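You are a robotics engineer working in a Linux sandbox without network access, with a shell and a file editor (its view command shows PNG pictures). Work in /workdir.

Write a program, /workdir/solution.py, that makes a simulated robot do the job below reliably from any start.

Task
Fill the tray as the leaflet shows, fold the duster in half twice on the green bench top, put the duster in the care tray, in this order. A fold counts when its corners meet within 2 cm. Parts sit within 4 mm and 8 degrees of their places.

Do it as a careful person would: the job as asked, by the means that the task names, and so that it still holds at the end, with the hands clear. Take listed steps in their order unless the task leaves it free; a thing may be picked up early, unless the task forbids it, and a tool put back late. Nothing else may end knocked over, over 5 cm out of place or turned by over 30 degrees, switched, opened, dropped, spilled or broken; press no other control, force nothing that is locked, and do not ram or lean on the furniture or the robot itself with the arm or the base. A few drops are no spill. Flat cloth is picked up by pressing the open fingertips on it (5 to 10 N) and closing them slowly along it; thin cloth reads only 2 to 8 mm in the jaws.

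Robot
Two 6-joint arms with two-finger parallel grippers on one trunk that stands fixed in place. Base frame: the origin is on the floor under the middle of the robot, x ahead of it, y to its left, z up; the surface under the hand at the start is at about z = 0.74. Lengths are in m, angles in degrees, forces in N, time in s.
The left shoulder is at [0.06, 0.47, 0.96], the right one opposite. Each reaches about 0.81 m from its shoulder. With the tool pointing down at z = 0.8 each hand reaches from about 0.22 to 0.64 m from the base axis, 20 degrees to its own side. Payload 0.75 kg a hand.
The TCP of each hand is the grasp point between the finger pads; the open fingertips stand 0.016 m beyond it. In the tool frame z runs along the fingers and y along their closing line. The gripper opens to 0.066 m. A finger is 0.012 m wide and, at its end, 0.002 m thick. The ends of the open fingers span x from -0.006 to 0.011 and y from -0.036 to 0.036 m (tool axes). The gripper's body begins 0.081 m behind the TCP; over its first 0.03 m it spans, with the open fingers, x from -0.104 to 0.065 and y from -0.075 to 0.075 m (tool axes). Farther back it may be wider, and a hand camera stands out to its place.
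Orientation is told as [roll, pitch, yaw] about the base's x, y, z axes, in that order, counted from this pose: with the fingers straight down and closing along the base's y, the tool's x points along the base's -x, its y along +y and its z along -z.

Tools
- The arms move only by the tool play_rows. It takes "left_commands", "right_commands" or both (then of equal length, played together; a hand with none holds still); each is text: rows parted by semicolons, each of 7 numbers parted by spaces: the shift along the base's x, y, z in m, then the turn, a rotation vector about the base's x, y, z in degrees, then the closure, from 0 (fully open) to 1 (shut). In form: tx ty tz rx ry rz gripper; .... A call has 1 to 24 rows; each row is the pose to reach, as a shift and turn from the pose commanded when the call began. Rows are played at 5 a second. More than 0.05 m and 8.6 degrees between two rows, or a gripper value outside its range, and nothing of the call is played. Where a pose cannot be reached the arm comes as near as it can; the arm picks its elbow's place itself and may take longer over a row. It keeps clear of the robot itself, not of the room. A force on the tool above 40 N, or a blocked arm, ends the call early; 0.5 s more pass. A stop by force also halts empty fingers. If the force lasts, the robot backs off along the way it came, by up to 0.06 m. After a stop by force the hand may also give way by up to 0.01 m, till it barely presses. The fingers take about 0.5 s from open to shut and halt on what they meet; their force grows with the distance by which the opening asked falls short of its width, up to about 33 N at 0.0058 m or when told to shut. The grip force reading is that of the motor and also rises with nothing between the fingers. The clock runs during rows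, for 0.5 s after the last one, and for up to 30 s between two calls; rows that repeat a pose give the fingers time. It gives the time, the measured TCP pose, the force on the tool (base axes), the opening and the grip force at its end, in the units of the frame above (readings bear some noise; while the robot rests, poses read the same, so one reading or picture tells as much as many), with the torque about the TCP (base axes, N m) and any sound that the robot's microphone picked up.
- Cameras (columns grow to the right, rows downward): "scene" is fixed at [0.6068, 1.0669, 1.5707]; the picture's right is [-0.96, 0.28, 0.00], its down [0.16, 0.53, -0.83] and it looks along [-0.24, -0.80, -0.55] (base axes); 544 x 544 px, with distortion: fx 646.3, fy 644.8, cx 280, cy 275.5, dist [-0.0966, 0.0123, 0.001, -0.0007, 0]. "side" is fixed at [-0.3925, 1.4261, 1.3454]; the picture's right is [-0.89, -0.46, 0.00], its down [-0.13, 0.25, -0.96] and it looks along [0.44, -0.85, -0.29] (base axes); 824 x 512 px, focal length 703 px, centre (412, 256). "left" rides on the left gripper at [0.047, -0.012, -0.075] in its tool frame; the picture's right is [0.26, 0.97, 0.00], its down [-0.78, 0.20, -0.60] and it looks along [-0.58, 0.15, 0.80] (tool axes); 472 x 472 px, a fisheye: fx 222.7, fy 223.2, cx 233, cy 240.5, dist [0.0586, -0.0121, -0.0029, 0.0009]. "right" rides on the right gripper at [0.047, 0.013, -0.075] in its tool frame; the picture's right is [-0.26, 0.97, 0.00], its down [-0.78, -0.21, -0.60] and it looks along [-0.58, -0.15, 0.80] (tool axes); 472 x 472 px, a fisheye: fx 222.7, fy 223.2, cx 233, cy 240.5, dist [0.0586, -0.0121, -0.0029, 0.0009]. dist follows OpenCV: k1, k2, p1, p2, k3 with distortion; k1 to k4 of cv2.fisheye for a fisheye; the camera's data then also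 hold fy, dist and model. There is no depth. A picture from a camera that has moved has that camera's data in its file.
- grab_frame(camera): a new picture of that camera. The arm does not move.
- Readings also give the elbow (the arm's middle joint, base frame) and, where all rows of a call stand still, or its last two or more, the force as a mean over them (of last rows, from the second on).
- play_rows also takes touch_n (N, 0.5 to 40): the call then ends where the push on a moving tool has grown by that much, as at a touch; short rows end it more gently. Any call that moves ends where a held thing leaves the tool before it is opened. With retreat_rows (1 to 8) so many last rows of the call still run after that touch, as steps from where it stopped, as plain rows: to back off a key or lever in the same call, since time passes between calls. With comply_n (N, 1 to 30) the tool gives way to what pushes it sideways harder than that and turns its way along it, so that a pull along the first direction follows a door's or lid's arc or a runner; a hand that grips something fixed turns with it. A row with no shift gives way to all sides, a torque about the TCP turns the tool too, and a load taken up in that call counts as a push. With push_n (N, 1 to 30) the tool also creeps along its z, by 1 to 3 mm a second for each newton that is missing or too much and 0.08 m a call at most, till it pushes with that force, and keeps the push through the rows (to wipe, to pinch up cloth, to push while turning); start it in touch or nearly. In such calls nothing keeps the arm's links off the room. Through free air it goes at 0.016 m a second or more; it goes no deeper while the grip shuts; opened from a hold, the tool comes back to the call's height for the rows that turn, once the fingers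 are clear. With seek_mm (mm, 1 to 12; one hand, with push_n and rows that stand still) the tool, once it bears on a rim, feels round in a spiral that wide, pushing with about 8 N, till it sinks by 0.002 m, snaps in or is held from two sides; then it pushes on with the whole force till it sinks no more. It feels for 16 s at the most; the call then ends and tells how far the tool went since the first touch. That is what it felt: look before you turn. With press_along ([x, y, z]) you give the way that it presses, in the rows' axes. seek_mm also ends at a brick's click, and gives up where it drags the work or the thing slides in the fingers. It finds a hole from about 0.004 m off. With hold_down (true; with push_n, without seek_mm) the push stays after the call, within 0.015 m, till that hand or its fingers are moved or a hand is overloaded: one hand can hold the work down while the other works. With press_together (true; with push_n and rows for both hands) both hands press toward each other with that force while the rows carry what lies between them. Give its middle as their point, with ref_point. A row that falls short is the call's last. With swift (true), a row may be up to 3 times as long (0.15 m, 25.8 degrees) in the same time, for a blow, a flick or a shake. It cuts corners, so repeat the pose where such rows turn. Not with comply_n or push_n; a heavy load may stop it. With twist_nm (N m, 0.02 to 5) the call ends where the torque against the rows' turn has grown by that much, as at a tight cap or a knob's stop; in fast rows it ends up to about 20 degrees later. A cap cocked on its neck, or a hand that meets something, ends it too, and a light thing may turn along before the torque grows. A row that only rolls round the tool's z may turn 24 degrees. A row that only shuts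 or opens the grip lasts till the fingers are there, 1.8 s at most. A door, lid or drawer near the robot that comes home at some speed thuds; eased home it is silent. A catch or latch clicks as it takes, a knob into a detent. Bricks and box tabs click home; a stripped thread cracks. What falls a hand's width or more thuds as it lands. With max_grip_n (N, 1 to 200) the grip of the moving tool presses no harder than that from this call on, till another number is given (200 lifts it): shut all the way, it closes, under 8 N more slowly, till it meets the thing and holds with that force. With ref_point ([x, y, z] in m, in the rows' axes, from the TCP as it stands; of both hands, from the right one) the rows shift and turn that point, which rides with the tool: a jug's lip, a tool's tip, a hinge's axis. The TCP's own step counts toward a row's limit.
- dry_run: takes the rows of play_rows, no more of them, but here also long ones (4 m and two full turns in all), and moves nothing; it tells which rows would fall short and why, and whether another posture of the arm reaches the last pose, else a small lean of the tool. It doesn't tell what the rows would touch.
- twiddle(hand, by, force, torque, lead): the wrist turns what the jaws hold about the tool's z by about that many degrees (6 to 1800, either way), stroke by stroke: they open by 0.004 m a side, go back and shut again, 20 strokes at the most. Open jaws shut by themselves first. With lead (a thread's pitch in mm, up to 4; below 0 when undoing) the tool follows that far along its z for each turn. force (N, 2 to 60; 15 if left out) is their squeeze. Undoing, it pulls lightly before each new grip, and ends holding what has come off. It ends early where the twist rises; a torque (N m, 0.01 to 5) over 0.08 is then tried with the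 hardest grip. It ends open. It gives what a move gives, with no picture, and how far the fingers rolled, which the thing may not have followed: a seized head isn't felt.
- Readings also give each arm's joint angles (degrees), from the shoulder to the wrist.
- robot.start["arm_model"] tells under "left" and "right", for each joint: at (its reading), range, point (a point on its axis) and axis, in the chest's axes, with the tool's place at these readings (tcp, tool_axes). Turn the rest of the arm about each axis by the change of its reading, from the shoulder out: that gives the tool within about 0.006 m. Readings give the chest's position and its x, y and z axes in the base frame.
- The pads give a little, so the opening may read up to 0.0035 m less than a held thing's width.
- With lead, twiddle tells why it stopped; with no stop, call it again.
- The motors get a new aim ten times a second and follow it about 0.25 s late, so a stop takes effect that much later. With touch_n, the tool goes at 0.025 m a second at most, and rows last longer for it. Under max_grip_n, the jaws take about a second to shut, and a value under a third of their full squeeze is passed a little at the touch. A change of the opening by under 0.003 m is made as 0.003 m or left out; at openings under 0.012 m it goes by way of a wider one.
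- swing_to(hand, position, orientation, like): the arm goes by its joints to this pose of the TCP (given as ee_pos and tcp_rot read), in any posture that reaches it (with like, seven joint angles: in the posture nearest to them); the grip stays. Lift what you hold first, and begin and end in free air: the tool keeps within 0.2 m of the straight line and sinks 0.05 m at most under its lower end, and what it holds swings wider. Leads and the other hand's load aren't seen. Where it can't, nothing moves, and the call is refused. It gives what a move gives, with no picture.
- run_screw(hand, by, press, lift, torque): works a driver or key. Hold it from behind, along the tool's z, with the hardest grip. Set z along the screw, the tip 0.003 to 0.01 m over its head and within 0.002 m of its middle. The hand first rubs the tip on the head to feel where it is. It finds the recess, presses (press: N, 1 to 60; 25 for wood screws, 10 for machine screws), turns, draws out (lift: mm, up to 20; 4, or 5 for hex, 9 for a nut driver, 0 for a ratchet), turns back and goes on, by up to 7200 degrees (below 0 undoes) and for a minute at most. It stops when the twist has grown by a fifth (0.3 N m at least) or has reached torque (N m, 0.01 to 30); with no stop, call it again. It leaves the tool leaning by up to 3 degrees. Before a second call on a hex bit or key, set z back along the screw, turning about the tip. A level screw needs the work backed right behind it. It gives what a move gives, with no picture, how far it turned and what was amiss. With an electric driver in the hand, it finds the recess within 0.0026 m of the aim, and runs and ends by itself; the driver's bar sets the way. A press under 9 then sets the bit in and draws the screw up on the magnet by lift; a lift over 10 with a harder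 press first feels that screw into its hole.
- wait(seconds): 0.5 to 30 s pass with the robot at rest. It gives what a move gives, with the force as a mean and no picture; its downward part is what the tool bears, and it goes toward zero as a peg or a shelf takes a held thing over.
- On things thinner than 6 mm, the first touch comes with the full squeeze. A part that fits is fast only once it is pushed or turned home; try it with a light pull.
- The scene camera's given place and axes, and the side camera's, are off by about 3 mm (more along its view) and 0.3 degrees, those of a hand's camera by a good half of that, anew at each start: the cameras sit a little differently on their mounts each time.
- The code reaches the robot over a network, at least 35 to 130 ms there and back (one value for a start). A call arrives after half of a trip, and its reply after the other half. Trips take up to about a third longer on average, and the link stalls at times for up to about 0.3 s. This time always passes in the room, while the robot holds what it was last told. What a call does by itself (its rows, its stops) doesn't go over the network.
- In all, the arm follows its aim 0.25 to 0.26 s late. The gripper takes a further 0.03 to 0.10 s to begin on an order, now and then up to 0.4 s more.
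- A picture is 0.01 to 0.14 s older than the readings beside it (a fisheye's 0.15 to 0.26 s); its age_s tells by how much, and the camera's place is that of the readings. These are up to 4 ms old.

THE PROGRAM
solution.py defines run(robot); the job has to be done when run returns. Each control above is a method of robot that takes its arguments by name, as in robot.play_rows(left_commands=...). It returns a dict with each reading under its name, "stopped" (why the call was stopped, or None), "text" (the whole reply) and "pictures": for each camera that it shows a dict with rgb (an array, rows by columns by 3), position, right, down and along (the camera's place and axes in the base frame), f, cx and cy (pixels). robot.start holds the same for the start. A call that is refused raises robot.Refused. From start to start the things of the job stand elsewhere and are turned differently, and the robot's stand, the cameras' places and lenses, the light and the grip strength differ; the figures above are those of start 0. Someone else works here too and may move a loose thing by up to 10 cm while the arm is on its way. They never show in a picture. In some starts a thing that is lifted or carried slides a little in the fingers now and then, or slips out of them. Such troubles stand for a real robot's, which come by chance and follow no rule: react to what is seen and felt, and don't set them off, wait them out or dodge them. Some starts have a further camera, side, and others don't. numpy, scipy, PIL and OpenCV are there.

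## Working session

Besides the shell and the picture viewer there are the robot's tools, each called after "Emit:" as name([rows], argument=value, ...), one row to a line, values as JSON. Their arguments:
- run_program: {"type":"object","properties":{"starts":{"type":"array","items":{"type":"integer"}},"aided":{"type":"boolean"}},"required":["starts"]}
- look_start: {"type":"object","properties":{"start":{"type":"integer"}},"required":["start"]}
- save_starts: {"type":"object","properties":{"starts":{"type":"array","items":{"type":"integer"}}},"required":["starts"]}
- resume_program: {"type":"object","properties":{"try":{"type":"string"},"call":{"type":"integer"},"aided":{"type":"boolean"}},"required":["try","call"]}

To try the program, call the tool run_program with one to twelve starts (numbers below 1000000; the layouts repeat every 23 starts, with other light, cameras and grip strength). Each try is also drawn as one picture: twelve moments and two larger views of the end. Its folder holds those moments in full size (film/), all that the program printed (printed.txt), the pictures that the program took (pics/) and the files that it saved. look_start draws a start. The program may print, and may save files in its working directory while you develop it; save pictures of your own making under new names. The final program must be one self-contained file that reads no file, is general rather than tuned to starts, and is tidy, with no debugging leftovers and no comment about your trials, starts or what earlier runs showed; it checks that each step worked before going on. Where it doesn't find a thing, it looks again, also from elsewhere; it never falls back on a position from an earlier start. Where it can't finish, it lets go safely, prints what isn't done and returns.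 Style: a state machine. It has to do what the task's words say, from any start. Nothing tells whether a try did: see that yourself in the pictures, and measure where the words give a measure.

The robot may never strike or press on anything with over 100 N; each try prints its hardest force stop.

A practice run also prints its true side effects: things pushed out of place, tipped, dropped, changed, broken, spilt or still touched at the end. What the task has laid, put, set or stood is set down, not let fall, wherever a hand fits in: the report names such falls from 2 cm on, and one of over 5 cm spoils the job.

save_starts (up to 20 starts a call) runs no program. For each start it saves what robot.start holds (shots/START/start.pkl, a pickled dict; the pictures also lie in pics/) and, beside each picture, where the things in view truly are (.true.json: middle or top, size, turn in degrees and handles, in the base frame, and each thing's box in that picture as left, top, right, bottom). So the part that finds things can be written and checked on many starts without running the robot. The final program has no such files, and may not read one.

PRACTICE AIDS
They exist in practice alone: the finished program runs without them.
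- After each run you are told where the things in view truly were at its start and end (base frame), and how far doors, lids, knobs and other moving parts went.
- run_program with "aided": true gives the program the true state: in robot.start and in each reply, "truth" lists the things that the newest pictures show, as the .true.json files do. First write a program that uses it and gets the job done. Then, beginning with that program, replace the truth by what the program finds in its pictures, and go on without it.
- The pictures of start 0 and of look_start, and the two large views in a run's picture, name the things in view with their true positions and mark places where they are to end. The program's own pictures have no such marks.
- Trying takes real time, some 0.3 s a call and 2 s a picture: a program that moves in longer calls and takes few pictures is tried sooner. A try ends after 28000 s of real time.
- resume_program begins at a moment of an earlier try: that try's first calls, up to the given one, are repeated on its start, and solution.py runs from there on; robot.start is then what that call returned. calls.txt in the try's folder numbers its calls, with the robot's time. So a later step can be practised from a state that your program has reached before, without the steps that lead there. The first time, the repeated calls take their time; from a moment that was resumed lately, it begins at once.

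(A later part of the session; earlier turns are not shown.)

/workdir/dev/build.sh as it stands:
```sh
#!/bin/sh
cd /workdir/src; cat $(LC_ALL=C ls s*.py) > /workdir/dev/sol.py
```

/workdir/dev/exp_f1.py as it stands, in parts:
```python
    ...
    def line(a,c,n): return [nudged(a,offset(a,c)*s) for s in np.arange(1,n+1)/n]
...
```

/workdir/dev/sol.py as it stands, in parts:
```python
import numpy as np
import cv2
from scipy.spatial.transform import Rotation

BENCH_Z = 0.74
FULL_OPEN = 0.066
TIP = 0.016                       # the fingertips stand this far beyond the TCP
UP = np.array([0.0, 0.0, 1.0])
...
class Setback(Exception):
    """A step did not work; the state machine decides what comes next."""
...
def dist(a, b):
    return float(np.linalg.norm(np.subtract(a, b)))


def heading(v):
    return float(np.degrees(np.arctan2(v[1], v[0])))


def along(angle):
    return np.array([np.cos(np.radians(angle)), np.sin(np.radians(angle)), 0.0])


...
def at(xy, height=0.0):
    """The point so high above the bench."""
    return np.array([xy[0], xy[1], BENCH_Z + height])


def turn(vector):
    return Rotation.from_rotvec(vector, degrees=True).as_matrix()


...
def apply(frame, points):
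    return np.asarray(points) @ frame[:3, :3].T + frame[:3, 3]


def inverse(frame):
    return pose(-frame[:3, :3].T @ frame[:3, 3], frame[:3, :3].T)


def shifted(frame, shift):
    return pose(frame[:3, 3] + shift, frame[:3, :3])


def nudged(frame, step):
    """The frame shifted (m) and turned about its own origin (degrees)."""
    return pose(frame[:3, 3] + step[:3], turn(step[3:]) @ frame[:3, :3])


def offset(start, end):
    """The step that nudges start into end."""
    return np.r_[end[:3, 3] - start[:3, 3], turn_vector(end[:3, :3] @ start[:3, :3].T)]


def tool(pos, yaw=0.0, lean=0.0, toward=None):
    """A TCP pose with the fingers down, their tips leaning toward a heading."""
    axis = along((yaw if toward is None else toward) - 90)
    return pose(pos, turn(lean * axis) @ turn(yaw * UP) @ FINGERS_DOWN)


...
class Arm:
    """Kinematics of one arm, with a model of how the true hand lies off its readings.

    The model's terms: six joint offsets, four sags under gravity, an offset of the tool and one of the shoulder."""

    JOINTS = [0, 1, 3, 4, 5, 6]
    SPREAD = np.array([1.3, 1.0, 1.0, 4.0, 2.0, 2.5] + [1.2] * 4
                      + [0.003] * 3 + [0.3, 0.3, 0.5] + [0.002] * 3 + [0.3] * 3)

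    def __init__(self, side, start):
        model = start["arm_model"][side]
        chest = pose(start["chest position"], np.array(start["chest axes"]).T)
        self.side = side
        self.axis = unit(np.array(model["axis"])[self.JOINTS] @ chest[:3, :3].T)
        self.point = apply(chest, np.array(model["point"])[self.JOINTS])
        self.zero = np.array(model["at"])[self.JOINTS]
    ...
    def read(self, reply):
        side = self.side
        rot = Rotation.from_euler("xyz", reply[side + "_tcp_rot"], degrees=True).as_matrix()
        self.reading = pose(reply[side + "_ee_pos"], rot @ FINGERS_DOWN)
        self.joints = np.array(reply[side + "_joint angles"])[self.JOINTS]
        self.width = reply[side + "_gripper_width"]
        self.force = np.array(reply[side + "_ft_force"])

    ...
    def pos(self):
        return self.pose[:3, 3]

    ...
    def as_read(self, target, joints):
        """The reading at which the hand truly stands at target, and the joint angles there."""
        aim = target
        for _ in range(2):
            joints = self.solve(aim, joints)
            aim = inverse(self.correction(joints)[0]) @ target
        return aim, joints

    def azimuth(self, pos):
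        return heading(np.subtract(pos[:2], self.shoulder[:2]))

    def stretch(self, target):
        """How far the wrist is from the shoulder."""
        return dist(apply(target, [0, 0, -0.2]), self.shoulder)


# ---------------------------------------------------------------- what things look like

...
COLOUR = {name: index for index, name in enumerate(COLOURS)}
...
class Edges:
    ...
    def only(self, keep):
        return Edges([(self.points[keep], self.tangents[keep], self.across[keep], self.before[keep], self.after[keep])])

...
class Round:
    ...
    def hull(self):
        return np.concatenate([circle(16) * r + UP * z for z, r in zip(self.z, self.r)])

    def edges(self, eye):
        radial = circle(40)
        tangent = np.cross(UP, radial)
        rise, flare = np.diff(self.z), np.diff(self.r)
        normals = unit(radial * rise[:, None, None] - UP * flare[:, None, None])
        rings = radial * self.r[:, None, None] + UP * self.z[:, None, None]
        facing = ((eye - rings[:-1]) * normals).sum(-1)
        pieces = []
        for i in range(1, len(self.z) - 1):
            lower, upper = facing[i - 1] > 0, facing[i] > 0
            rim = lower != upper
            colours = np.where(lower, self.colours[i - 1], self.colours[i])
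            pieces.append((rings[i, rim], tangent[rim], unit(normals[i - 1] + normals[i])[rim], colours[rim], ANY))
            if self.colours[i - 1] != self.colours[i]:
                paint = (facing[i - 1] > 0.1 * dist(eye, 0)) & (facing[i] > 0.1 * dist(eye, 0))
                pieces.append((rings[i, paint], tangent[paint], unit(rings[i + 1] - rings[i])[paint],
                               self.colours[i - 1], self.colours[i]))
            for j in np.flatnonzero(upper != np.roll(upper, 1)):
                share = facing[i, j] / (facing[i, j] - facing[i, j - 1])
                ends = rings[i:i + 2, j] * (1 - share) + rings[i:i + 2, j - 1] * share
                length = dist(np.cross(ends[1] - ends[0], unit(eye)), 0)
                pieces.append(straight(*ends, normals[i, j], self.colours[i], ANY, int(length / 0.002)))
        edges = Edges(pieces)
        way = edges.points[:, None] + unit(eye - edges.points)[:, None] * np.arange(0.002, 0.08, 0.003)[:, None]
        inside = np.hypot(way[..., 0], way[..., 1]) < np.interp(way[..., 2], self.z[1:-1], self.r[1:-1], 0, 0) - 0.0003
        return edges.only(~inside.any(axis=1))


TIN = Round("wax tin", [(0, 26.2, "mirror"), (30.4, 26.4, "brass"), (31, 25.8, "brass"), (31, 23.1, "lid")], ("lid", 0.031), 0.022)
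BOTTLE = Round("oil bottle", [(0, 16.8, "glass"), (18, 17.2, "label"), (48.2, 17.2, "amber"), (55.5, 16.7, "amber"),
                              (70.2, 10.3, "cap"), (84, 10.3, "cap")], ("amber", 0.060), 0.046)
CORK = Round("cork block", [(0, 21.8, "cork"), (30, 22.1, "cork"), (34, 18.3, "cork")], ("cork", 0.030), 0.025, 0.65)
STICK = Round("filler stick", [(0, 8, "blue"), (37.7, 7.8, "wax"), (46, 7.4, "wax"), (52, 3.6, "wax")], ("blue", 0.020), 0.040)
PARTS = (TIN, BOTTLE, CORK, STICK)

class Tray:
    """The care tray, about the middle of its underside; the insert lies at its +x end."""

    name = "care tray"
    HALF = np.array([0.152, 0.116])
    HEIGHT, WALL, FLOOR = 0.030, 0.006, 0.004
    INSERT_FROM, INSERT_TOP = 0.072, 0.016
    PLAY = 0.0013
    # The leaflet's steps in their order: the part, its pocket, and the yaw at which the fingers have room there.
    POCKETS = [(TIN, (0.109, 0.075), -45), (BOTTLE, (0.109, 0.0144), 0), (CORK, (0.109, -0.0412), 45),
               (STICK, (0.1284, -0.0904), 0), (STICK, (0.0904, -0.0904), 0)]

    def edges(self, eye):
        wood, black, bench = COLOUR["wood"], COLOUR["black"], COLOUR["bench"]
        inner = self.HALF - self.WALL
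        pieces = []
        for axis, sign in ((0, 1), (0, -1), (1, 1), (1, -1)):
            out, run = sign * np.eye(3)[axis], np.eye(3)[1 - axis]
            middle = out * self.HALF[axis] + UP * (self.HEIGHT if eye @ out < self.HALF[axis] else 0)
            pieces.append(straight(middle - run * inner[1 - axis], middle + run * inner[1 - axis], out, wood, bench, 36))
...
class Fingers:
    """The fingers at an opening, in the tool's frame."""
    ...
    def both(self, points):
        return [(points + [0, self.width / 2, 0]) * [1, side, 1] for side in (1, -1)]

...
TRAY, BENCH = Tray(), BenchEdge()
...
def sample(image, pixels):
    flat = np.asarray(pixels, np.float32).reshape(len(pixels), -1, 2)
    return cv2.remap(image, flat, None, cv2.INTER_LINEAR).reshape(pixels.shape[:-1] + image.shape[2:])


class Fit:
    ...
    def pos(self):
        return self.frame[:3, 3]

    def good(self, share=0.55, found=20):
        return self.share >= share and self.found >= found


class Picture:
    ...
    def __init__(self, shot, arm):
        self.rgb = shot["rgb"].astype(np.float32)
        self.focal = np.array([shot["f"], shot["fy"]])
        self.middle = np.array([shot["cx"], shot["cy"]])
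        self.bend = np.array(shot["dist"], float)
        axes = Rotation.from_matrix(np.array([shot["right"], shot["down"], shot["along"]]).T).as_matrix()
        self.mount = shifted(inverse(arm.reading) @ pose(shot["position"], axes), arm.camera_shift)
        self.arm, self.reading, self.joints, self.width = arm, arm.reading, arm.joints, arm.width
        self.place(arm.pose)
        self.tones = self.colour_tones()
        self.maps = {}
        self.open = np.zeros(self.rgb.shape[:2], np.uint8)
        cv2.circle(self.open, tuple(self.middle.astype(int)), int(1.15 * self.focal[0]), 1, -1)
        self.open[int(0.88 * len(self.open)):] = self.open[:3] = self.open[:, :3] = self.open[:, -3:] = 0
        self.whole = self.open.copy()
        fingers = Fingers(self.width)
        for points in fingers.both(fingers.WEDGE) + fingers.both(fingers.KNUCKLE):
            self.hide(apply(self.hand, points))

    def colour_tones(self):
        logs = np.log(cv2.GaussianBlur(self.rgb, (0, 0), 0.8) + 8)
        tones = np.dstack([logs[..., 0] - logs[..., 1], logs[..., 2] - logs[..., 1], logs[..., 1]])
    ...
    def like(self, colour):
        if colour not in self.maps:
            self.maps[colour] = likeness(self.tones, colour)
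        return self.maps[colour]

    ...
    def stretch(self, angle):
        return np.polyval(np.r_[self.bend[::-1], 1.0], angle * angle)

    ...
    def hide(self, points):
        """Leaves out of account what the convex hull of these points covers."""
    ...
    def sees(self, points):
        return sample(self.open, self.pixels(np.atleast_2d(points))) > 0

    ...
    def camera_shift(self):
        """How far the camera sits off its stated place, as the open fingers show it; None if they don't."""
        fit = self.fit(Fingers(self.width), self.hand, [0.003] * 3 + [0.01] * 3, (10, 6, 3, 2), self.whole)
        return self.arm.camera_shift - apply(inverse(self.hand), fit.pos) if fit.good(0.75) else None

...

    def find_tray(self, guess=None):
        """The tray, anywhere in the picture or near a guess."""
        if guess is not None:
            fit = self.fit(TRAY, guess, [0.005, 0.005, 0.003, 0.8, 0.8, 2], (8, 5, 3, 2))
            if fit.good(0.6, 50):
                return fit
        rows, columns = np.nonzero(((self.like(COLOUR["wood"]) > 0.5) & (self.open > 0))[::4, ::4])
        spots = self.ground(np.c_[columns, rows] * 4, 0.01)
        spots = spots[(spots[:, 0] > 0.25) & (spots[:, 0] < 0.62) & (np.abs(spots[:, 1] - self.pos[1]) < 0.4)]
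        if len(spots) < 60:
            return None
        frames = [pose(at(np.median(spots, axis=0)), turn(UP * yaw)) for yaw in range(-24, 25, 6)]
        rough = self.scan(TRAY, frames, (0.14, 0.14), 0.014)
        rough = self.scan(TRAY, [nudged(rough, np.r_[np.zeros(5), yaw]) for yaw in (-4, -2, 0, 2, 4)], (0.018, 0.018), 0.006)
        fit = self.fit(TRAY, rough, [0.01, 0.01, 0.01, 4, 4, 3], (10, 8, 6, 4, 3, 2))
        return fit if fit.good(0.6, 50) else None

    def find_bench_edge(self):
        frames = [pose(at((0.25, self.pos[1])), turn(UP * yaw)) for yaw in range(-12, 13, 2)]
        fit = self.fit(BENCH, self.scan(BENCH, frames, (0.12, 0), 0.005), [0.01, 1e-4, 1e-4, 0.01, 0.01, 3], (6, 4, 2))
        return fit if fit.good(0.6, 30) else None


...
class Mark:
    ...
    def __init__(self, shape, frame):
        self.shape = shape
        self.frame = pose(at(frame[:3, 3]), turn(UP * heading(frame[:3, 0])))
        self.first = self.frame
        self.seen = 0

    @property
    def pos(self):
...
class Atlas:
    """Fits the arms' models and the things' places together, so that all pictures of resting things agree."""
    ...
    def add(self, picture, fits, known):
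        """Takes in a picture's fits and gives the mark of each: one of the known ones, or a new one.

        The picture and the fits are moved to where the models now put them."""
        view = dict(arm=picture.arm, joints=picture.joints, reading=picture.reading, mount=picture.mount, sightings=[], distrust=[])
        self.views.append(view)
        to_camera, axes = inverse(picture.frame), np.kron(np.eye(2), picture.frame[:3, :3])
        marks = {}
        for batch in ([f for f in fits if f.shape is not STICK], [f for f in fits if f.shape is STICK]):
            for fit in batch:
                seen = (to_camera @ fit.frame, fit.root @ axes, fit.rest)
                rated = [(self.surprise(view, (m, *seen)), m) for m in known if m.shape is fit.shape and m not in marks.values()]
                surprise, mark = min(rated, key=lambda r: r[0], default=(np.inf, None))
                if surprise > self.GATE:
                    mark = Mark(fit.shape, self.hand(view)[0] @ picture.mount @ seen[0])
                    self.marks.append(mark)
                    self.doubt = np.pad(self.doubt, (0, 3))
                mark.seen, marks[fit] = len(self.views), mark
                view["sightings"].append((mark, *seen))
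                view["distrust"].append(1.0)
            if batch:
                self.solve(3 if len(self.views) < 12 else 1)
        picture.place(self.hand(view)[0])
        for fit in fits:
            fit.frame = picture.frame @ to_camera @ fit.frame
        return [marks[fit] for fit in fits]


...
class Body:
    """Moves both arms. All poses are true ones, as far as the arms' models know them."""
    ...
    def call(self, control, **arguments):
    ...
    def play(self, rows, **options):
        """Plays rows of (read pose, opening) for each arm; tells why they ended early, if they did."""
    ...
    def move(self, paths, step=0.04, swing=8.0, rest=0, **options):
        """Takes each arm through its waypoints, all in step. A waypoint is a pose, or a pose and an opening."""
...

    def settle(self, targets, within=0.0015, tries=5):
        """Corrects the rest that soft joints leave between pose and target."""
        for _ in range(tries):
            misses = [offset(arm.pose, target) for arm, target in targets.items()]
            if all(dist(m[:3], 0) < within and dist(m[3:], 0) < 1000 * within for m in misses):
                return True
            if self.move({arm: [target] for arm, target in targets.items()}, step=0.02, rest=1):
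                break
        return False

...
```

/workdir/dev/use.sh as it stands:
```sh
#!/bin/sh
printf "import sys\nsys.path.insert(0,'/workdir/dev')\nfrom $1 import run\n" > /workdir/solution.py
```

```bash
cd /workdir && python3 - <<'E'
import re
p='src/s1_core.py'; s=open(p).read()
s=s.replace('''import numpy as np
import cv2
from scipy.spatial.transform import Rotation
''','''from enum import Enum, auto

import cv2
import numpy as np
from scipy.spatial.transform import Rotation
''')
s=s.replace('''def nudged(frame, step):''','''def raised(frame, height):
    """The frame, lifted if it is lower than so much above the bench."""
    return shifted(frame, UP * max(0.0, BENCH_Z + height - frame[2, 3]))


def tilt(frame):
    return float(np.degrees(np.arccos(np.clip(frame[2, 2], -1, 1))))


def from_line(points, start, end):
    """How far these points are from a stretch of line."""
    run = np.subtract(end, start)
    share = np.clip((points - start) @ run / (run @ run + 1e-12), 0, 1)
    return np.linalg.norm(points - start - share[..., None] * run, axis=-1)


def nudged(frame, step):''')
s=s.replace('''        return dist(apply(target, [0, 0, -0.2]), self.shoulder)''','''        return dist(apply(target, [0, 0, -0.2]), self.shoulder)

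    def reaches(self, target):
        return self.stretch(target) < self.LONGEST''')
s=s.replace('''    JOINTS = [0, 1, 3, 4, 5, 6]
''','''    JOINTS = [0, 1, 3, 4, 5, 6]
    LONGEST = 0.582               # from shoulder to wrist, with some bend left in the elbow
''')
open(p,'w').write(s)

p='src/s1b_shapes.py'; s=open(p).read()
s=s.replace('''("lid", 0.031), 0.022)''','''("lid", 0.031), 0.028)''').replace('''("cork", 0.030), 0.025, 0.65)''','''("cork", 0.030), 0.028, 0.65)''')
s=s.replace('''class Tray:
''','''class Sunk:
    """A part as it shows when it stands in its pocket."""

    def __init__(self, part):
        self.part = part

    def edges(self, eye):
        edges = self.part.edges(eye)
        return edges.only(edges.points[:, 2] > Tray.DEPTH + 0.001)


class Tray:
''')
s=s.replace('''    PLAY = 0.0013
    # The leaflet's steps in their order: the part, its pocket, and the yaw at which the fingers have room there.
    POCKETS = [(TIN, (0.109, 0.075), -45), (BOTTLE, (0.109, 0.0144), 0), (CORK, (0.109, -0.0412), 45),
               (STICK, (0.1284, -0.0904), 0), (STICK, (0.0904, -0.0904), 0)]
''','''    DEPTH, PLAY = INSERT_TOP - FLOOR, 0.0013
    # The leaflet's steps in their order: the part, its pocket, and the yaw at which the fingers have room there.
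    POCKETS = [(TIN, (0.109, 0.075), -45), (BOTTLE, (0.109, 0.0144), 0), (CORK, (0.109, -0.0412), 45),
               (STICK, (0.1284, -0.0904), 0), (STICK, (0.0904, -0.0904), 0)]

    def seat(self, step):
        _, place, yaw = self.POCKETS[step]
        return pose([*place, self.FLOOR], turn(UP * yaw))
''')
s=s.replace('''    def edges(self, eye):
        pieces = []
        for wedge, side in''','''    def bulk(self):
        """Points all over the fingers and the underside of the gripper's body."""
        share = np.linspace(0, 1, 9)[:, None, None, None]
        wedge = (self.WEDGE[:3, None] * (1 - share) + self.WEDGE[3:] * share).reshape(-1, 3)
        body = [[x, y, -0.081] for x in np.linspace(-0.104, 0.065, 8) for y in np.linspace(-0.075, 0.075, 7)]
        return np.vstack(self.both(np.vstack([wedge, self.KNUCKLE])) + [body])

    def edges(self, eye):
        pieces = []
        for wedge, side in''')
open(p,'w').write(s)

p='src/s2_body.py'; s=open(p).read()
s=s.replace('''        self.seen = 0

''','''        self.quality = 0.0

''').replace('''                mark.seen, marks[fit] = len(self.views), mark
''','''                mark.quality, marks[fit] = max(mark.quality, fit.rate * fit.share), mark
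''')
a=s.index('    def find_tray(self, guess=None):'); b=s.index('        rows, columns = np.nonzero(((self.like(COLOUR["wood"])')
s=s[:a]+'''    def fit_tray(self, guess):
        fit = self.fit(TRAY, guess, [0.005, 0.005, 0.003, 0.8, 0.8, 2], (8, 5, 3, 2))
        return fit if fit.good(0.6, 50) else None

    def find_tray(self):
'''+s[b:]
a=s.index('    def settle(self')
s=s[:a]+'''    def go(self, paths, **options):
        """A move that has to come to its end."""
        stop = self.move(paths, **options)
        if stop:
            raise Setback(stop)

    def shift(self, steps, **options):
        """Plays steps as they are, counted from the present command."""
        return self.play({arm: [(nudged(arm.reading, np.r_[step, 0, 0, 0][:6]), arm.aim_width) for step in rows]
                          for arm, rows in steps.items()}, **options)

    def grip(self, widths, rest=1, **options):
        return self.play({arm: [(arm.reading, width)] * (1 + rest) for arm, width in widths.items()}, **options)

    def travel(self, arm, target, width=FULL_OPEN, level=0.145):
        """Takes an empty hand up, across and down."""
        self.go({arm: [raised(arm.pose, level), (raised(target, level), width), target]}, rest=1)

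    def park(self, arm):
        """Takes a hand out of the other one's way."""
        side = np.sign(arm.shoulder[1])
        place = tool(at((0.33, 0.47 * side), 0.24))
        if dist(arm.pos, place[:3, 3]) > 0.05:
            self.travel(arm, place)

    def other(self, arm):
        return self.left if arm is self.right else self.right

    def can_reach(self, arm, target):
        step = offset(arm.reading, arm.as_read(target, arm.joints)[0])
        row = " ".join(f"{x:.5f}" for x in np.r_[step, 1 - arm.aim_width / FULL_OPEN])
        return "every row is in reach" in self.call("dry_run", **{arm.side + "_commands": row})

    def come_down(self, arm, target, within=0.0008, tries=6):
        """Comes to the target from above, and again till it is hit.

        Friction leaves the same rest each time if every joint comes from the same side."""
        out = along(arm.azimuth(arm.pos))
        aside = np.r_[0.006 * out + 0.006 * np.cross(UP, out), -2.5 * out + 3 * UP]
        for attempt in range(tries):
            miss = offset(arm.pose, target)
            if attempt and dist(miss[:2], 0) < within + 0.0001 * attempt and abs(miss[2]) < 0.0025:
                break
            miss = offset(arm.reading, arm.as_read(target, arm.joints)[0]) * (0.8 if attempt > 1 else 1)
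            course = [(0.6, 0.024), (1, 0.036), (1, 0.036), (0.6, 0.03), (0.25, 0.024), (0, 0.018), (0, 0.012), (0, 0.008), (0, 0.004), (0, 0)]
            first = max(1, int(np.ceil(max(dist(miss[:3], 0) / 0.02, dist(miss[3:], 0) / 4))))
            rows = [np.r_[0, 0, rise, 0, 0, 0] + aside * share + miss for share, rise in course]
            stop = self.shift({arm: [rows[0] * (i + 1) / first for i in range(first)] + rows[1:]})
            if stop:
                raise Setback(stop)
'''
open(p,'w').write(s)
E
cat > src/s3_site.py <<'E'


# ---------------------------------------------------------------- the bench

class Load:
    """A part in a hand: its frame is in the tool's, with y along the closing line."""

    def __init__(self, arm, part, frame):
        self.arm, self.part, self.frame = arm, part, frame

    @property
    def pose(self):
        return self.arm.pose @ self.frame

    @property
    def gripped(self):
        return self.arm.width > self.part.radius

    def hand_for(self, frame):
        return frame @ inverse(self.frame)


class Site:
    """What the hand cameras have shown of the bench."""

    CELLS = np.stack(np.meshgrid(np.arange(0.2, 0.8, 0.01), np.arange(-0.8, 0.66, 0.01)), axis=-1).reshape(-1, 2)
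    CLOTH_HEIGHT = 0.065

    def __init__(self, body):
        self.body, self.atlas = body, Atlas(body.arms)
        self.bare = np.zeros(len(self.CELLS), bool)
        self.yellow = np.zeros(len(self.CELLS), bool)
        self.parts = []           # the marks of the parts that are still on the bench
        self.tray = self.edge = None
        self.tray_touched = False
        self.tray_seen = None     # the tray's frame in the last picture
        self.filled = 0           # how many of the leaflet's steps are done
        self.load = None

    def look(self, arm, hunt=False):
        """Takes a picture and notes what it shows; gives it and the marks of the parts in it."""
        picture = self.body.picture(arm)
        if self.load and self.load.arm is arm:
            self.see_load(picture)
        tray = self.see_tray(picture, hunt)
        fits = self.see_parts(picture)
        edge = picture.find_bench_edge() if picture.pos[0] < 0.45 else None
        known = self.parts + [m for m in (self.edge, None if self.tray_touched else self.tray) if m]
        everything = fits + [fit for fit in (tray, edge) if fit]
        marks = dict(zip(everything, self.atlas.add(picture, everything, known)))
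        self.tray_seen = tray and tray.frame
        if tray:
            self.tray, self.tray_touched = marks[tray], False
        if edge:
            self.edge = marks[edge]
        seen = [marks[fit] for fit in fits]
        self.parts = seen + [m for m in self.parts if m not in seen and not self.is_gone(m, picture, seen)]
        self.see_ground(picture)
        return picture, seen

    def see_load(self, picture):
        load = self.load
        guess = picture.hand @ load.frame
        fit = picture.fit(load.part, guess, [0.002, 0.0005, 0.002, 0.6, 2, 0.01], (5, 3, 2))
        if not fit.good(0.7):
            slid = [nudged(guess, np.r_[-drop * UP, 0, 0, 0]) @ pose(UP * load.part.grip, turn([0, lean, 0])) @ pose(-UP * load.part.grip)
                    for drop in (0, 0.006, 0.012) for lean in (-16, -8, 0, 8, 16)]
            others = [picture.fit(load.part, frame, [0.004, 0.0005, 0.004, 0.6, 6, 0.01], (10, 7, 5, 3, 2)) for frame in slid]
            fit = max([fit] + others, key=lambda f: f.share)
        if fit.good():
            load.frame = inverse(picture.hand) @ fit.frame
        picture.hide(apply(picture.hand @ load.frame, load.part.hull()))

    def see_tray(self, picture, hunt):
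        fit = None
        if self.tray and dist(self.tray.pos[:2], picture.pos[:2]) < 0.3:
            shown = picture.open.copy()
            for step in range(self.filled):
                picture.hide(apply(self.tray.frame @ TRAY.seat(step), TRAY.POCKETS[step][0].hull()))
            fit = picture.fit_tray(self.tray.frame)
            picture.open = shown
        return fit or (picture.find_tray() if hunt else None)

    def see_parts(self, picture):
        def where(points):
            near = np.linalg.norm(points - picture.pos[:2], axis=1) < min(0.3, 1.5 * (picture.pos[2] - BENCH_Z))
            return near & (points[:, 0] > 0.2) & (points[:, 0] < 0.7) & (self.from_tray(points) > 0.005)

        wanted = [pocket[0] for pocket in TRAY.POCKETS[self.filled + bool(self.load):]]
        found = [fit for part in PARTS if part in wanted
                 for fit in picture.search(part, [pose(at((0, 0)))], where, [0.004, 0.004, 0.004, 3, 3, 0.01])
                 if fit.good(0.75 if part is CORK else 0.6) and tilt(fit.frame) < 12]
        fits = []
        for fit in sorted(found, key=lambda f: -f.rate * f.share):
            apart = all(dist(fit.pos, f.pos) > 0.8 * (fit.shape.radius + f.shape.radius) for f in fits)
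            if apart and sum(f.shape is fit.shape for f in fits) < wanted.count(fit.shape):
                fits.append(fit)
        return fits

    def is_gone(self, mark, picture, seen):
        if any(dist(mark.pos, m.pos) < mark.shape.radius + m.shape.radius + 0.005 for m in seen):
            return True
        axis = apply(mark.frame, UP * np.linspace(0.2, 0.9, 4)[:, None] * mark.shape.height)
        green = sample(picture.like(COLOUR["bench"]), picture.pixels(axis)) > 0.6
        return dist(mark.pos[:2], picture.pos[:2]) < 0.2 and picture.sees(axis).all() and green.all()

    def see_ground(self, picture):
        for mark in self.parts:
            picture.hide(apply(mark.frame, mark.shape.hull()))
        points = np.c_[self.CELLS, np.full(len(self.CELLS), BENCH_Z)]
        slant = np.linalg.norm(self.CELLS - picture.pos[:2], axis=1) / (picture.pos[2] - BENCH_Z)
        shown, pixels = picture.sees(points), picture.pixels(points)
        bare, yellow = (sample(picture.like(COLOUR[name]), pixels) > 0.4 for name in ("bench", "cloth"))
        steep = shown & (slant < 0.7)
        self.bare[steep], self.yellow[steep] = bare[steep], yellow[steep]
        self.bare |= shown & bare & (slant < 1.5)
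        self.yellow &= ~self.bare & (self.from_tray(self.CELLS) > 0.01)

    def from_tray(self, points):
        """How far these points (x, y) lie outside the tray."""
        if not self.tray:
            return np.ones(len(points))
        local = (points - self.tray.pos[:2]) @ self.tray.frame[:2, :2]
        return (np.abs(local) - TRAY.HALF).max(axis=1)

    def obstacles(self, but=None):
        """Rows of x, y, radius and height."""
        parts = [[*m.pos[:2], m.shape.radius, m.shape.height] for m in self.parts if m is not but]
        cloth = [[*cell, -0.01, self.CLOTH_HEIGHT] for cell in self.CELLS[self.yellow]]
        tray = [[*cell, 0.005, TRAY.HEIGHT] for cell in self.CELLS[np.abs(self.from_tray(self.CELLS) + 0.005) < 0.006]]
        return np.array(parts + cloth + tray + [[9, 9, 0, 0]])
E
cat > src/s4_parts.py <<'E'


# ---------------------------------------------------------------- the states

class State(Enum):
    SURVEY = auto()
    CHOOSE = auto()
    SEARCH = auto()
    PICK = auto()
    RELAY = auto()
    INSERT = auto()
    CHECK = auto()
    SPREAD = auto()
    DONE = auto()


class Filling:
    """Puts the parts into their pockets. Only the right hand reaches the tray, so the left one hands parts on by the bench."""

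    # Where each hand looks from: x, y, height, yaw and lean.
    VIEWS = {"left": [(0.33, 0.42, 0.21, -15, 0), (0.52, 0.44, 0.21, 25, 10), (0.50, 0.24, 0.23, -45, 10),
                      (0.32, 0.25, 0.18, 15, -5), (0.33, 0.08, 0.21, -60, 0), (0.44, 0.03, 0.23, -20, 20)],
             "right": [(0.42, 0.0, 0.23, 25, 15), (0.33, -0.14, 0.19, 55, 0), (0.45, -0.27, 0.25, 0, 0), (0.38, -0.5, 0.25, -25, 0)]}

    def __init__(self, body, site):
        self.body, self.site = body, site
        self.arm = self.mark = self.grasp = None
        self.direct = False       # whether the planned grasp suits the pocket
        self.searches = 0

    @property
    def part(self):
        return TRAY.POCKETS[self.site.filled][0]

    def tour(self, arm, shift=(0, 0), turned=0):
        self.body.park(self.body.other(arm))
        for x, y, height, yaw, lean in self.VIEWS[arm.side]:
            self.body.move({arm: [raised(arm.pose, 0.145), (tool(at(np.add((x, y), shift), height), yaw + turned, lean), FULL_OPEN)]}, rest=1)
            yield

    def survey(self):
        """Finds the things, and with them how the hands truly stand."""
        body, site = self.body, self.site
        for arm in body.arms:
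            for _ in self.tour(arm):
                if not arm.camera_shift.any():
                    shift = body.picture(arm).camera_shift()
                    arm.camera_shift = arm.camera_shift if shift is None else shift
                site.look(arm, hunt=arm is body.right and not site.tray and arm.pos[1] < -0.2)
        if not site.tray:
            raise Setback("the tray was not found")
        for x, height, yaw in ((0.08, 0.15, 30), (-0.03, 0.2, -20)):
            body.travel(body.right, tool(apply(site.tray.frame, [x, 0, height]), yaw, 5))
            site.look(body.right, hunt=True)
        return State.CHOOSE

    def opening(self, part):
        return min(FULL_OPEN, 2 * part.radius + 0.026)

    def grasps(self, arm, pos, leans, but=None):
        """The grasps of the part at pos that are in reach, best first: the room round the fingers, and the pose."""
        obstacles = self.site.obstacles(but)
        obstacles = obstacles[np.linalg.norm(obstacles[:, :2] - pos[:2], axis=1) < 0.2]
        bulk, rated = Fingers(self.opening(self.part)).bulk(), []
        for rank, lean in enumerate(leans):
            for side in range(-75, 76, 15):
                yaw = arm.azimuth(pos) + side
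                hand = tool(pos + UP * self.part.grip + 0.003 * along(yaw), yaw, lean)
                if arm.reaches(hand) and arm.reaches(shifted(hand, UP * 0.1)):
                    points = apply(hand, bulk)[:, None]
                    aside = np.linalg.norm(points[..., :2] - obstacles[:, :2], axis=2) - obstacles[:, 2]
                    room = np.maximum(aside, points[..., 2] - BENCH_Z - obstacles[:, 3]).min(initial=0.025)
                    rated.append((room - 0.00006 * abs(side) - 0.003 * rank, room, hand))
        return [r[1:] for r in sorted(rated, key=lambda r: -r[0])]

    def pocket_lean(self):
        """The least lean with which the right hand reaches the pocket."""
        seat = self.site.tray.frame @ TRAY.seat(self.site.filled)
        hand = lambda lean: seat @ tool(UP * (self.part.grip + 0.05), 0, lean)
        return next((lean for lean in range(0, 35, 5) if self.body.right.reaches(hand(lean))), 35)

    def choose(self):
        """Picks the next part of the leaflet, a hand and a grasp."""
        body, site = self.body, self.site
        if site.filled == len(TRAY.POCKETS):
            return State.SPREAD
        marks = [m for m in site.parts if m.shape is self.part]
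        if not marks:
            return State.SEARCH
        self.mark = mark = max(marks, key=lambda m: (min(m.quality, 0.5), -m.pos[1]))
        leans = (15, 25, 35, 45, 0, 55)
        options = [(min(room, 0.012) + bonus, arm, hand, bonus > 0)
                   for arm, choice, bonus in ((body.right, [self.pocket_lean()], 0.005), (body.left, leans, 0), (body.right, leans, -0.002))
                   for room, hand in self.grasps(arm, mark.pos, choice, mark)]
        for _, self.arm, self.grasp, self.direct in sorted(options, key=lambda o: -o[0])[:25]:
            body.park(body.other(self.arm))
            if body.can_reach(self.arm, self.grasp):
                return State.PICK
        raise Setback(f"the {self.part.name} is out of reach")

    def search(self):
        """Looks the bench over again, each time from other places."""
        self.searches += 1
        sign = (-1) ** self.searches
        for arm in self.body.arms:
            for _ in self.tour(arm, (0.02 * sign, 0.04 * sign), 20 * sign):
                if any(m.shape is self.part for m in self.site.look(arm)[1]):
                    return State.CHOOSE
        raise Setback(f"the {self.part.name} was not found")

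    def still_there(self, planned):
        """Looks whether the chosen part stands where the grasp was planned."""
        seen = [m for m in self.site.look(self.arm)[1] if m.shape is self.part and dist(m.pos, planned) < 0.012]
        if seen:
            self.mark = seen[0]
        return bool(seen)

    def pick(self):
        body, site, arm, part = self.body, self.site, self.arm, self.part
        planned, back = self.mark.pos, along(heading(self.grasp[:3, 1]) + 90)
        body.travel(arm, shifted(self.grasp, UP * (part.height - part.grip + 0.08) + 0.01 * back))
        seen = self.still_there(planned)
        if seen or self.mark in site.parts:
            above = shifted(self.grasp, self.mark.pos - planned + UP * (part.height - part.grip + TIP + 0.012))
            body.go({arm: [(above, self.opening(part))]}, step=0.02, rest=1)
            seen = self.still_there(planned)
        if not seen:
            site.parts = [m for m in site.parts if m is not self.mark]
            body.go({arm: [raised(arm.pose, 0.17)]}, rest=1)
            site.look(arm)
            return State.CHOOSE
        grasp = shifted(self.grasp, self.mark.pos - planned)
        body.come_down(arm, shifted(grasp, UP * (part.height - part.grip + TIP + 0.005)), within=0.002, tries=3)
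        body.move({arm: [grasp]}, step=0.005, touch_n=6)
        if dist(arm.pos, grasp[:3, 3]) > 0.007:
            raise Setback(f"the fingers met something at the {part.name}")
        body.grip({arm: 0}, rest=3)
        site.parts.remove(self.mark)
        frame = inverse(arm.pose) @ pose(self.mark.pos, turn(UP * (heading(grasp[:3, 1]) - 90)))
        frame[1, 3] = 0
        site.load = Load(arm, part, frame)
        if abs(arm.width - 2 * part.radius + 0.001) > 0.005:
            raise Setback(f"the fingers missed the {part.name}")
        self.carry([shifted(site.load.pose, UP * 0.035)], step=0.015)
        site.look(arm)
        return State.INSERT if self.direct else State.RELAY

    def carry(self, frames, **options):
        """Takes the held part through these poses."""
        load = self.site.load
        self.body.go({load.arm: [load.hand_for(frame) for frame in frames]}, rest=1, **options)
        if not load.gripped:
            raise Setback(f"the {load.part.name} slipped out of the fingers")

    def carry_over(self, frames):
        """Carries the part to these poses in turn, just clear of all that stands in the way."""
        load, obstacles = self.site.load, self.site.obstacles()
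        frames = [pose(load.pose[:3, 3], turn(UP * heading(load.pose[:3, 0])))] + frames
        aside = np.min([from_line(obstacles[:, :2], a[:2, 3], b[:2, 3]) for a, b in zip(frames, frames[1:])], axis=0) - obstacles[:, 2]
        reach = load.part.radius + 0.025 + 0.6 * np.maximum(obstacles[:, 3] - 0.03, 0)
        level = obstacles[aside < reach, 3].max(initial=0.005) + 0.03
        self.carry([raised(frame, level) for frame in frames], step=0.03)

    def free_spot(self):
        """A pose for the held part on the bare bench, where both its hand and the right one reach it."""
        site, load, right = self.site, self.site.load, self.body.right
        x, y = site.CELLS.T
        spots = site.CELLS[site.bare & (x > 0.275) & (x < 0.5) & (y > -0.35) & (y < 0.2)]
        taken = np.vstack([site.obstacles()[:, :3], np.c_[site.CELLS, 0 * x][~site.bare & (x < 0.6) & (np.abs(y + 0.07) < 0.36)]])
        room = (np.linalg.norm(spots[:, None] - taken[:, :2], axis=2) - taken[:, 2]).min(axis=1) - load.part.radius
        score = np.minimum(room, 0.06) - 0.05 * np.linalg.norm(spots - load.pose[:2, 3], axis=1)
        lean = self.pocket_lean()
        for i in np.argsort(-score):
            spot = at(spots[i])
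            frame = pose(spot, turn(UP * load.arm.azimuth(spot)))
            onward = tool(spot + UP * (load.part.grip + 0.1), right.azimuth(spot), lean)
            if room[i] > 0.01 and right.stretch(onward) < right.LONGEST - 0.012 and load.arm.reaches(load.hand_for(raised(frame, 0.11))):
                return frame
        raise Setback("there is no free spot on the bench")

    def relay(self):
        """Stands the held part where the right hand can take it on."""
        site, load = self.site, self.site.load
        for _ in range(3):
            spot = self.free_spot()
            self.carry_over([spot])
            site.look(load.arm)
            if from_line(site.obstacles()[:, :2], spot[:2, 3], spot[:2, 3]).min() > load.part.radius + 0.02:
                break
        self.set_down(spot)
        site.look(load.arm)
        return State.CHOOSE

    def set_down(self, spot):
        body, site, load = self.body, self.site, self.site.load
        self.carry([shifted(spot, UP * 0.03), shifted(spot, UP * 0.012)], step=0.015)
        for _ in range(3):
            body.move({load.arm: [load.hand_for(shifted(spot, -UP * 0.008))]}, step=0.004, touch_n=4)
            if load.pose[2, 3] < BENCH_Z + 0.004:
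                break
        self.let_go(self.opening(load.part))

    def let_go(self, width):
        body, load = self.body, self.site.load
        body.grip({load.arm: width}, rest=2)
        self.site.load = None
        rise = load.part.height - load.part.grip + TIP + 0.03
        body.shift({load.arm: [UP * h for h in np.linspace(0, rise, 7)[1:]]})
        body.go({load.arm: [(raised(load.arm.pose, 0.145), FULL_OPEN)]}, rest=1)

    def seat(self):
        """Looks for the tray, from higher up if need be, and gives the pose of the part in its pocket."""
        site = self.site
        site.look(self.body.right)
        if site.tray_seen is not None:
            return site.tray_seen @ TRAY.seat(site.filled)
        for back in (0.08, 0.16):
            self.carry([raised(site.load.pose, 0.12), pose(apply(site.tray.frame, [0.11 - back, 0, 0.18]))])
            site.look(self.body.right, hunt=True)
            if site.tray_seen is not None:
                return None
        raise Setback("the tray is not in sight")

    def insert(self):
        body, site, load = self.body, self.site, self.site.load
        arm = load.arm
        hover = shifted(site.tray.frame @ TRAY.seat(site.filled), UP * 0.05)
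        if dist(load.pose[:2, 3], hover[:2, 3]) > 0.02:
            self.carry_over([shifted(hover, -0.09 * site.tray.frame[:3, 0])])
        self.carry([hover], step=0.02)
        for attempt in range(4):
            seat = self.seat()
            if seat is None or dist(seat[:2, 3], load.pose[:2, 3]) > 0.02:
                return State.INSERT
            if attempt and dist(apply(inverse(seat), load.pose[:3, 3])[:2], 0) < 0.0007 + 0.0002 * attempt:
                break
            body.come_down(arm, load.hand_for(seat @ pose(UP * (TRAY.DEPTH + 0.004))))
        site.tray_touched = True
        rest = lambda: apply(inverse(seat), load.pose[:3, 3])[2]
        body.shift({arm: [-seat[:3, 2] * depth for depth in np.arange(0.004, rest() + 0.009, 0.004)]}, touch_n=5)
        if rest() > 0.005 and load.gripped:
            body.grip({arm: 0}, rest=3, push_n=8, seek_mm=4)
        if rest() > 0.005 or not load.gripped:
            body.shift({arm: [UP * 0.015, UP * 0.03, UP * 0.04]})
            raise Setback(f"the {load.part.name} did not go into its pocket")
        self.let_go(min(FULL_OPEN, 2 * load.part.radius + 0.0105))
        return State.CHECK

    def is_seated(self, picture, step):
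        seat = self.site.tray_seen @ TRAY.seat(step)
        fit = picture.fit(Sunk(TRAY.POCKETS[step][0]), seat, [0.002, 0.002, 0.004, 3, 3, 0.01], (5, 3, 2), picture.whole & picture.clear)
        miss = inverse(seat) @ fit.frame
        return fit.good(0.5, 15) and dist(miss[:3, 3], 0) < 0.004 and tilt(miss) < 6

    def check(self):
        """Looks whether the part stands in its pocket."""
        site, arm = self.site, self.body.right
        place = TRAY.POCKETS[site.filled][1]
        site.filled += 1
        for back, aside, yaw in ((0.035, 0, 0), (0.06, -0.03, 25), (0.02, 0.03, -25)):
            self.body.travel(arm, site.tray.frame @ tool([place[0] - back, place[1] + aside, 0.135], yaw, 10), level=0.13)
            picture, _ = site.look(arm, hunt=True)
            if site.tray_seen is not None and self.is_seated(picture, site.filled - 1):
                return State.CHOOSE
        site.filled -= 1
        raise Setback(f"the {self.part.name} does not stand in its pocket")

    def recover(self):
        """After a setback: goes on with a part that is still held, or clears the hands and looks again."""
        body, site, load = self.body, self.site, self.site.load
        if load and load.gripped and abs(load.arm.width - 2 * load.part.radius) < 0.006:
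            body.move({load.arm: [load.hand_for(raised(load.pose, 0.055))]}, step=0.02)
            return State.INSERT if self.direct else State.RELAY
        site.load = None
        for arm in body.arms:
            if load and load.gripped:
                body.grip({arm: FULL_OPEN}, rest=2)
            body.move({arm: [raised(arm.pose, 0.17), (raised(arm.pose, 0.17), FULL_OPEN)]}, step=0.025, rest=1)
        site.look(self.arm or body.left)
        return State.CHOOSE if site.tray else State.SURVEY
E
cat > src/s9_main.py <<'E'


# ---------------------------------------------------------------- the state machine

class Job:
    SETBACKS = 12

    def __init__(self, robot):
        self.body = Body(robot)
        self.site = Site(self.body)
        self.filling = filling = Filling(self.body, self.site)
        self.handlers = {State.SURVEY: filling.survey, State.CHOOSE: filling.choose, State.SEARCH: filling.search,
                         State.PICK: filling.pick, State.RELAY: filling.relay, State.INSERT: filling.insert,
                         State.CHECK: filling.check, State.SPREAD: lambda: State.DONE}

    def run(self):
        state, setbacks, steps = State.SURVEY, 0, 0
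        while state is not State.DONE and setbacks < self.SETBACKS and steps < 80:
            steps += 1
            try:
                state = self.handlers[state]()
            except Setback as setback:
                setbacks += 1
                print(f"{state.name.lower()}: {str(setback)[:90]}")
                state = self.filling.recover()


def run(robot):
    Job(robot).run()
E
python3 - <<'E'
p='/workdir/src/s2_body.py'; s=open(p).read()
s=s.replace('''            self.hide(apply(self.hand, points))

''','''            self.hide(apply(self.hand, points))
        self.clear = self.open.copy()

''')
open(p,'w').write(s)
p='/workdir/src/s4_parts.py'; s=open(p).read()
s=s.replace('picture.whole & picture.clear','picture.clear')
open(p,'w').write(s)
E
cat > dev/harness.py <<'E'
import pickle, numpy as np, time, glob
class Rec:
    """wraps the robot, records all calls"""
    def __init__(s,robot):
        s._r=robot; s.start=robot.start; s.Refused=robot.Refused; s.truth=robot.start.get('truth'); s.f=open('calls.pkl','wb'); s.n=0; s.clock=robot.start.get('clock',0)
        pickle.dump(robot.start,s.f); s.hook=None
    def __getattr__(s,name):
        def f(**kw):
            r=getattr(s._r,name)(**kw); s.n+=1; s.last=r; s.clock=r.get('clock',s.clock)
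            if r.get('truth') is not None: s.truth=r['truth']
            pickle.dump((name,kw,r),s.f); s.f.flush()
            if s.hook: s.hook(name,kw,r)
            return r
        return f
    def thing(s,n): return [t for t in s.truth if t['name']==n]
def calls(run):
    f=open(glob.glob(f'/workdir/runs/{run}/calls.pkl')[0],'rb'); st=pickle.load(f); L=[]
    try:
        while True: L.append(pickle.load(f))
    except EOFError: pass
    return st,L
E
cat > dev/ev.py <<'E'
"""runs the real program, with a log (log.txt) of states and stops"""
import sol
from sol import *
from harness import *
np.set_printoptions(precision=1,suppress=True,linewidth=200)
K=np.r_[[1e3]*3,1,1,1]
LOG=None
def log(*a): print('%d %.0f'%(REC.n,REC.clock),*a,file=LOG,flush=True)
def spy(cls,name,say):
    f=getattr(cls,name)
    def g(self,*a,**k):
        r=f(self,*a,**k); t=say(self,r,*a,**k)
        if t: log('  ',name,t)
        return r
    setattr(cls,name,g)
def prepare(robot):
    global LOG,REC
    LOG=open('log.txt','w'); REC=Rec(robot); job=Job(REC)
    def hook(n,k,r):
        if r.get('stopped'): log('     stop',r['stopped'][:110])
        if 'seek_mm' in k: log('     seek',[v for q,v in r.items() if 'went' in q])
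    REC.hook=hook
    for s,h in list(job.handlers.items()):
        def g(s=s,h=h):
            log(s.name)
            try: return h()
            except Setback as e: log('SETBACK',str(e)[:150]); raise
        job.handlers[s]=g
    spy(Body,'come_down',lambda s,r,arm,T,**k:str(offset(T,arm.pose)*K))
    spy(Site,'see_load',lambda s,r,p:str(offset(tool([0,0,0]),inverse(s.load.frame))*K))
    spy(Filling,'choose',lambda s,r:r is State.PICK and '%s %s %s yaw %.0f lean %.0f %s'%(s.part.name,s.arm.side,s.mark.pos[:2]*1000,heading(s.grasp[:3,1])-90,180-tilt(s.grasp),s.direct))
    spy(Filling,'survey',lambda s,r:' '.join('%s%s%.2f'%(m.shape.name[:2],m.pos[:2]*1000,m.quality) for m in s.site.parts+[s.site.tray]))
    spy(Filling,'is_seated',lambda s,r,*a:str(r))
    return job
def run(robot):
    job=prepare(robot); job.run(); log('END',job.site.filled,time.process_time())
E
cd dev && ./build.sh && ./use.sh ev && python3 -c "import ev"
```

```text
(no output)
```

Emit:
run_program(starts=[0,1,10,11], aided=true)

```text
start 0: the program ran to its end; ended at 807 s after 550 calls; force stops 0; side effects: none; picture: runs/011_start0/film.png
truly, at the start (base frame, m): wax tin middle [0.338, 0.373, 0.755], turned -179.0 degrees; oil bottle middle [0.436, 0.051, 0.782], turned -117.0 degrees; cork sanding block middle [0.385, 0.289, 0.757], turned -34.0 degrees; filler stick middle [0.327, 0.159, 0.766], turned 64.0 degrees; filler stick middle [0.399, 0.103, 0.766], turned 143.0 degrees; duster middle [0.587, 0.19, 0.762], its own corners [[0.561, 0.305, 0.745], [0.565, 0.2, 0.741], [0.689, 0.135, 0.741], [0.544, 0.22, 0.779]], 20% lying open; green bench top top [0.608, -0.05, 0.74], turned -90.0 degrees; care tray top [0.391, -0.375, 0.744], turned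 -90.0 degrees; care tray middle [0.428, -0.375, 0.755], turned -90.0 degrees; leaflet middle [0.753, -0.193, 0.873], turned -91.0 degrees
truly, at the end (base frame, m): wax tin middle [0.539, -0.304, 0.759], turned 36.0 degrees; oil bottle middle [0.541, -0.364, 0.786], turned 168.0 degrees; cork sanding block middle [0.54, -0.42, 0.761], turned -86.0 degrees; filler stick middle [0.471, -0.46, 0.752], turned -95.0 degrees; filler stick middle [0.561, -0.469, 0.77], turned 77.0 degrees; duster middle [0.587, 0.19, 0.762], its own corners [[0.561, 0.305, 0.745], [0.565, 0.2, 0.741], [0.689, 0.135, 0.741], [0.544, 0.22, 0.779]], 20% lying open; green bench top top [0.608, -0.05, 0.74], turned -90.0 degrees; care tray top [0.395, -0.379, 0.744], turned -90.0 degrees; care tray middle [0.432, -0.379, 0.755], turned -90.0 degrees
insert: stopped in row 7 (right hand): the held thing left the tool; the commanded pose is now the
search: the filler stick was not found
search: the filler stick was not found
search: the filler stick was not found
search: the filler stick was not found
search: the filler stick was not found
search: the filler stick was not found
search: the filler stick was not found
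search: the filler stick was not found
search: the filler stick was not found
search: the filler stick was not found
search: the filler stick was not found

start 1: the program ran to its end; ended at 509 s after 307 calls; force stops 0; side effects: none; picture: runs/011_start1/film.png
truly, at the start (base frame, m): wax tin middle [0.414, 0.282, 0.755], turned -114.0 degrees; oil bottle middle [0.363, 0.443, 0.782], turned -55.0 degrees; cork sanding block middle [0.503, 0.485, 0.757], turned -30.0 degrees; filler stick middle [0.333, 0.108, 0.766], turned -157.0 degrees; filler stick middle [0.389, 0.151, 0.766], turned -7.0 degrees; duster middle [0.577, 0.214, 0.761], its own corners [[0.538, 0.324, 0.742], [0.554, 0.225, 0.741], [0.692, 0.144, 0.742], [0.52, 0.237, 0.756]], 20% lying open; green bench top top [0.658, 0.0, 0.74], turned -90.0 degrees; care tray top [0.441, -0.325, 0.744], turned -90.0 degrees
truly, at the end (base frame, m): wax tin middle [0.586, -0.253, 0.759], turned 115.0 degrees; oil bottle middle [0.587, -0.313, 0.786], turned -157.0 degrees; cork sanding block middle [0.585, -0.369, 0.761], turned -103.0 degrees; filler stick middle [0.603, -0.418, 0.77], turned 107.0 degrees; filler stick middle [0.565, -0.417, 0.77], turned -79.0 degrees; duster middle [0.577, 0.214, 0.761], its own corners [[0.538, 0.324, 0.742], [0.554, 0.225, 0.741], [0.692, 0.144, 0.742], [0.52, 0.237, 0.756]], 20% lying open; green bench top top [0.658, 0.0, 0.74], turned -90.0 degrees; care tray top [0.44, -0.325, 0.744], turned -91.0 degrees; care tray middle [0.477, -0.326, 0.755], turned -91.0 degrees; leaflet middle [0.822, -0.202, 0.873], turned -71.0 degrees

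start 10: the program ran to its end; ended at 622 s after 305 calls; force stops 0; side effects: care block is still touched; picture: runs/011_start10/film.png
truly, at the start (base frame, m): wax tin middle [0.371, 0.091, 0.755], turned -61.0 degrees; oil bottle middle [0.335, 0.246, 0.782], turned -76.0 degrees; cork sanding block middle [0.303, -0.046, 0.757], turned 8.0 degrees; filler stick middle [0.286, 0.073, 0.766], turned -95.0 degrees; filler stick middle [0.372, -0.122, 0.766], turned 59.0 degrees; duster middle [0.511, 0.062, 0.759], its own corners [[0.486, 0.175, 0.741], [0.495, 0.079, 0.741], [0.598, -0.04, 0.741], [0.467, 0.081, 0.766]], 19% lying open; green bench top top [0.608, -0.25, 0.74], turned -90.0 degrees; care tray top [0.391, -0.575, 0.744], turned -90.0 degrees; care tray middle [0.428, -0.575, 0.755], turned -90.0 degrees
truly, at the end (base frame, m): wax tin middle [0.449, -0.53, 0.759], turned -127.0 degrees; oil bottle middle [0.438, -0.588, 0.786], turned -155.0 degrees; cork sanding block middle [0.424, -0.644, 0.808], turned 0.0 degrees; filler stick middle [0.286, 0.073, 0.766], turned -95.0 degrees; filler stick middle [0.372, -0.122, 0.766], turned 59.0 degrees; duster middle [0.511, 0.062, 0.759], its own corners [[0.486, 0.175, 0.741], [0.495, 0.079, 0.741], [0.598, -0.04, 0.741], [0.467, 0.081, 0.766]], 19% lying open; green bench top top [0.608, -0.25, 0.74], turned -90.0 degrees; care tray top [0.292, -0.578, 0.744], turned -100.0 degrees; care tray middle [0.329, -0.584, 0.755], turned -100.0 degrees
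insert: the cork block did not go into its pocket
insert: the cork block did not go into its pocket
insert: the cork block did not go into its pocket
insert: the cork block did not go into its pocket
insert: the cork block did not go into its pocket
insert: the cork block did not go into its pocket
insert: the cork block did not go into its pocket
insert: the cork block did not go into its pocket
insert: the cork block did not go into its pocket
insert: the cork block did not go into its pocket
insert: the cork block did not go into its pocket
insert: the cork block did not go into its pocket

start 11: the program ran to its end; ended at 370 s after 341 calls; force stops 0; side effects: none; picture: runs/011_start11/film.png
truly, at the start (base frame, m): wax tin middle [0.286, 0.379, 0.755], turned 20.0 degrees; oil bottle middle [0.382, 0.167, 0.782], turned -2.0 degrees; cork sanding block middle [0.287, 0.26, 0.757], turned 61.0 degrees; filler stick middle [0.498, 0.384, 0.766], turned 94.0 degrees; filler stick middle [0.243, 0.165, 0.766], turned -51.0 degrees; duster middle [0.533, 0.21, 0.759], its own corners [[0.492, 0.323, 0.741], [0.494, 0.214, 0.746], [0.65, 0.129, 0.741], [0.475, 0.22, 0.76]], 20% lying open; green bench top top [0.608, -0.05, 0.74], turned -90.0 degrees; care tray top [0.391, -0.375, 0.744], turned -90.0 degrees
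truly, at the end (base frame, m): wax tin middle [0.535, -0.303, 0.759], turned -124.0 degrees; oil bottle middle [0.535, -0.363, 0.786], turned -83.0 degrees; cork sanding block middle [0.287, 0.26, 0.757], turned 61.0 degrees; filler stick middle [0.498, 0.384, 0.766], turned 94.0 degrees; filler stick middle [0.243, 0.165, 0.766], turned -51.0 degrees; duster middle [0.533, 0.21, 0.759], its own corners [[0.492, 0.323, 0.741], [0.494, 0.214, 0.746], [0.65, 0.129, 0.741], [0.475, 0.22, 0.76]], 20% lying open; green bench top top [0.608, -0.05, 0.74], turned -90.0 degrees; care tray top [0.389, -0.377, 0.744], turned -90.0 degrees; care tray middle [0.426, -0.377, 0.755], turned -90.0 degrees
```

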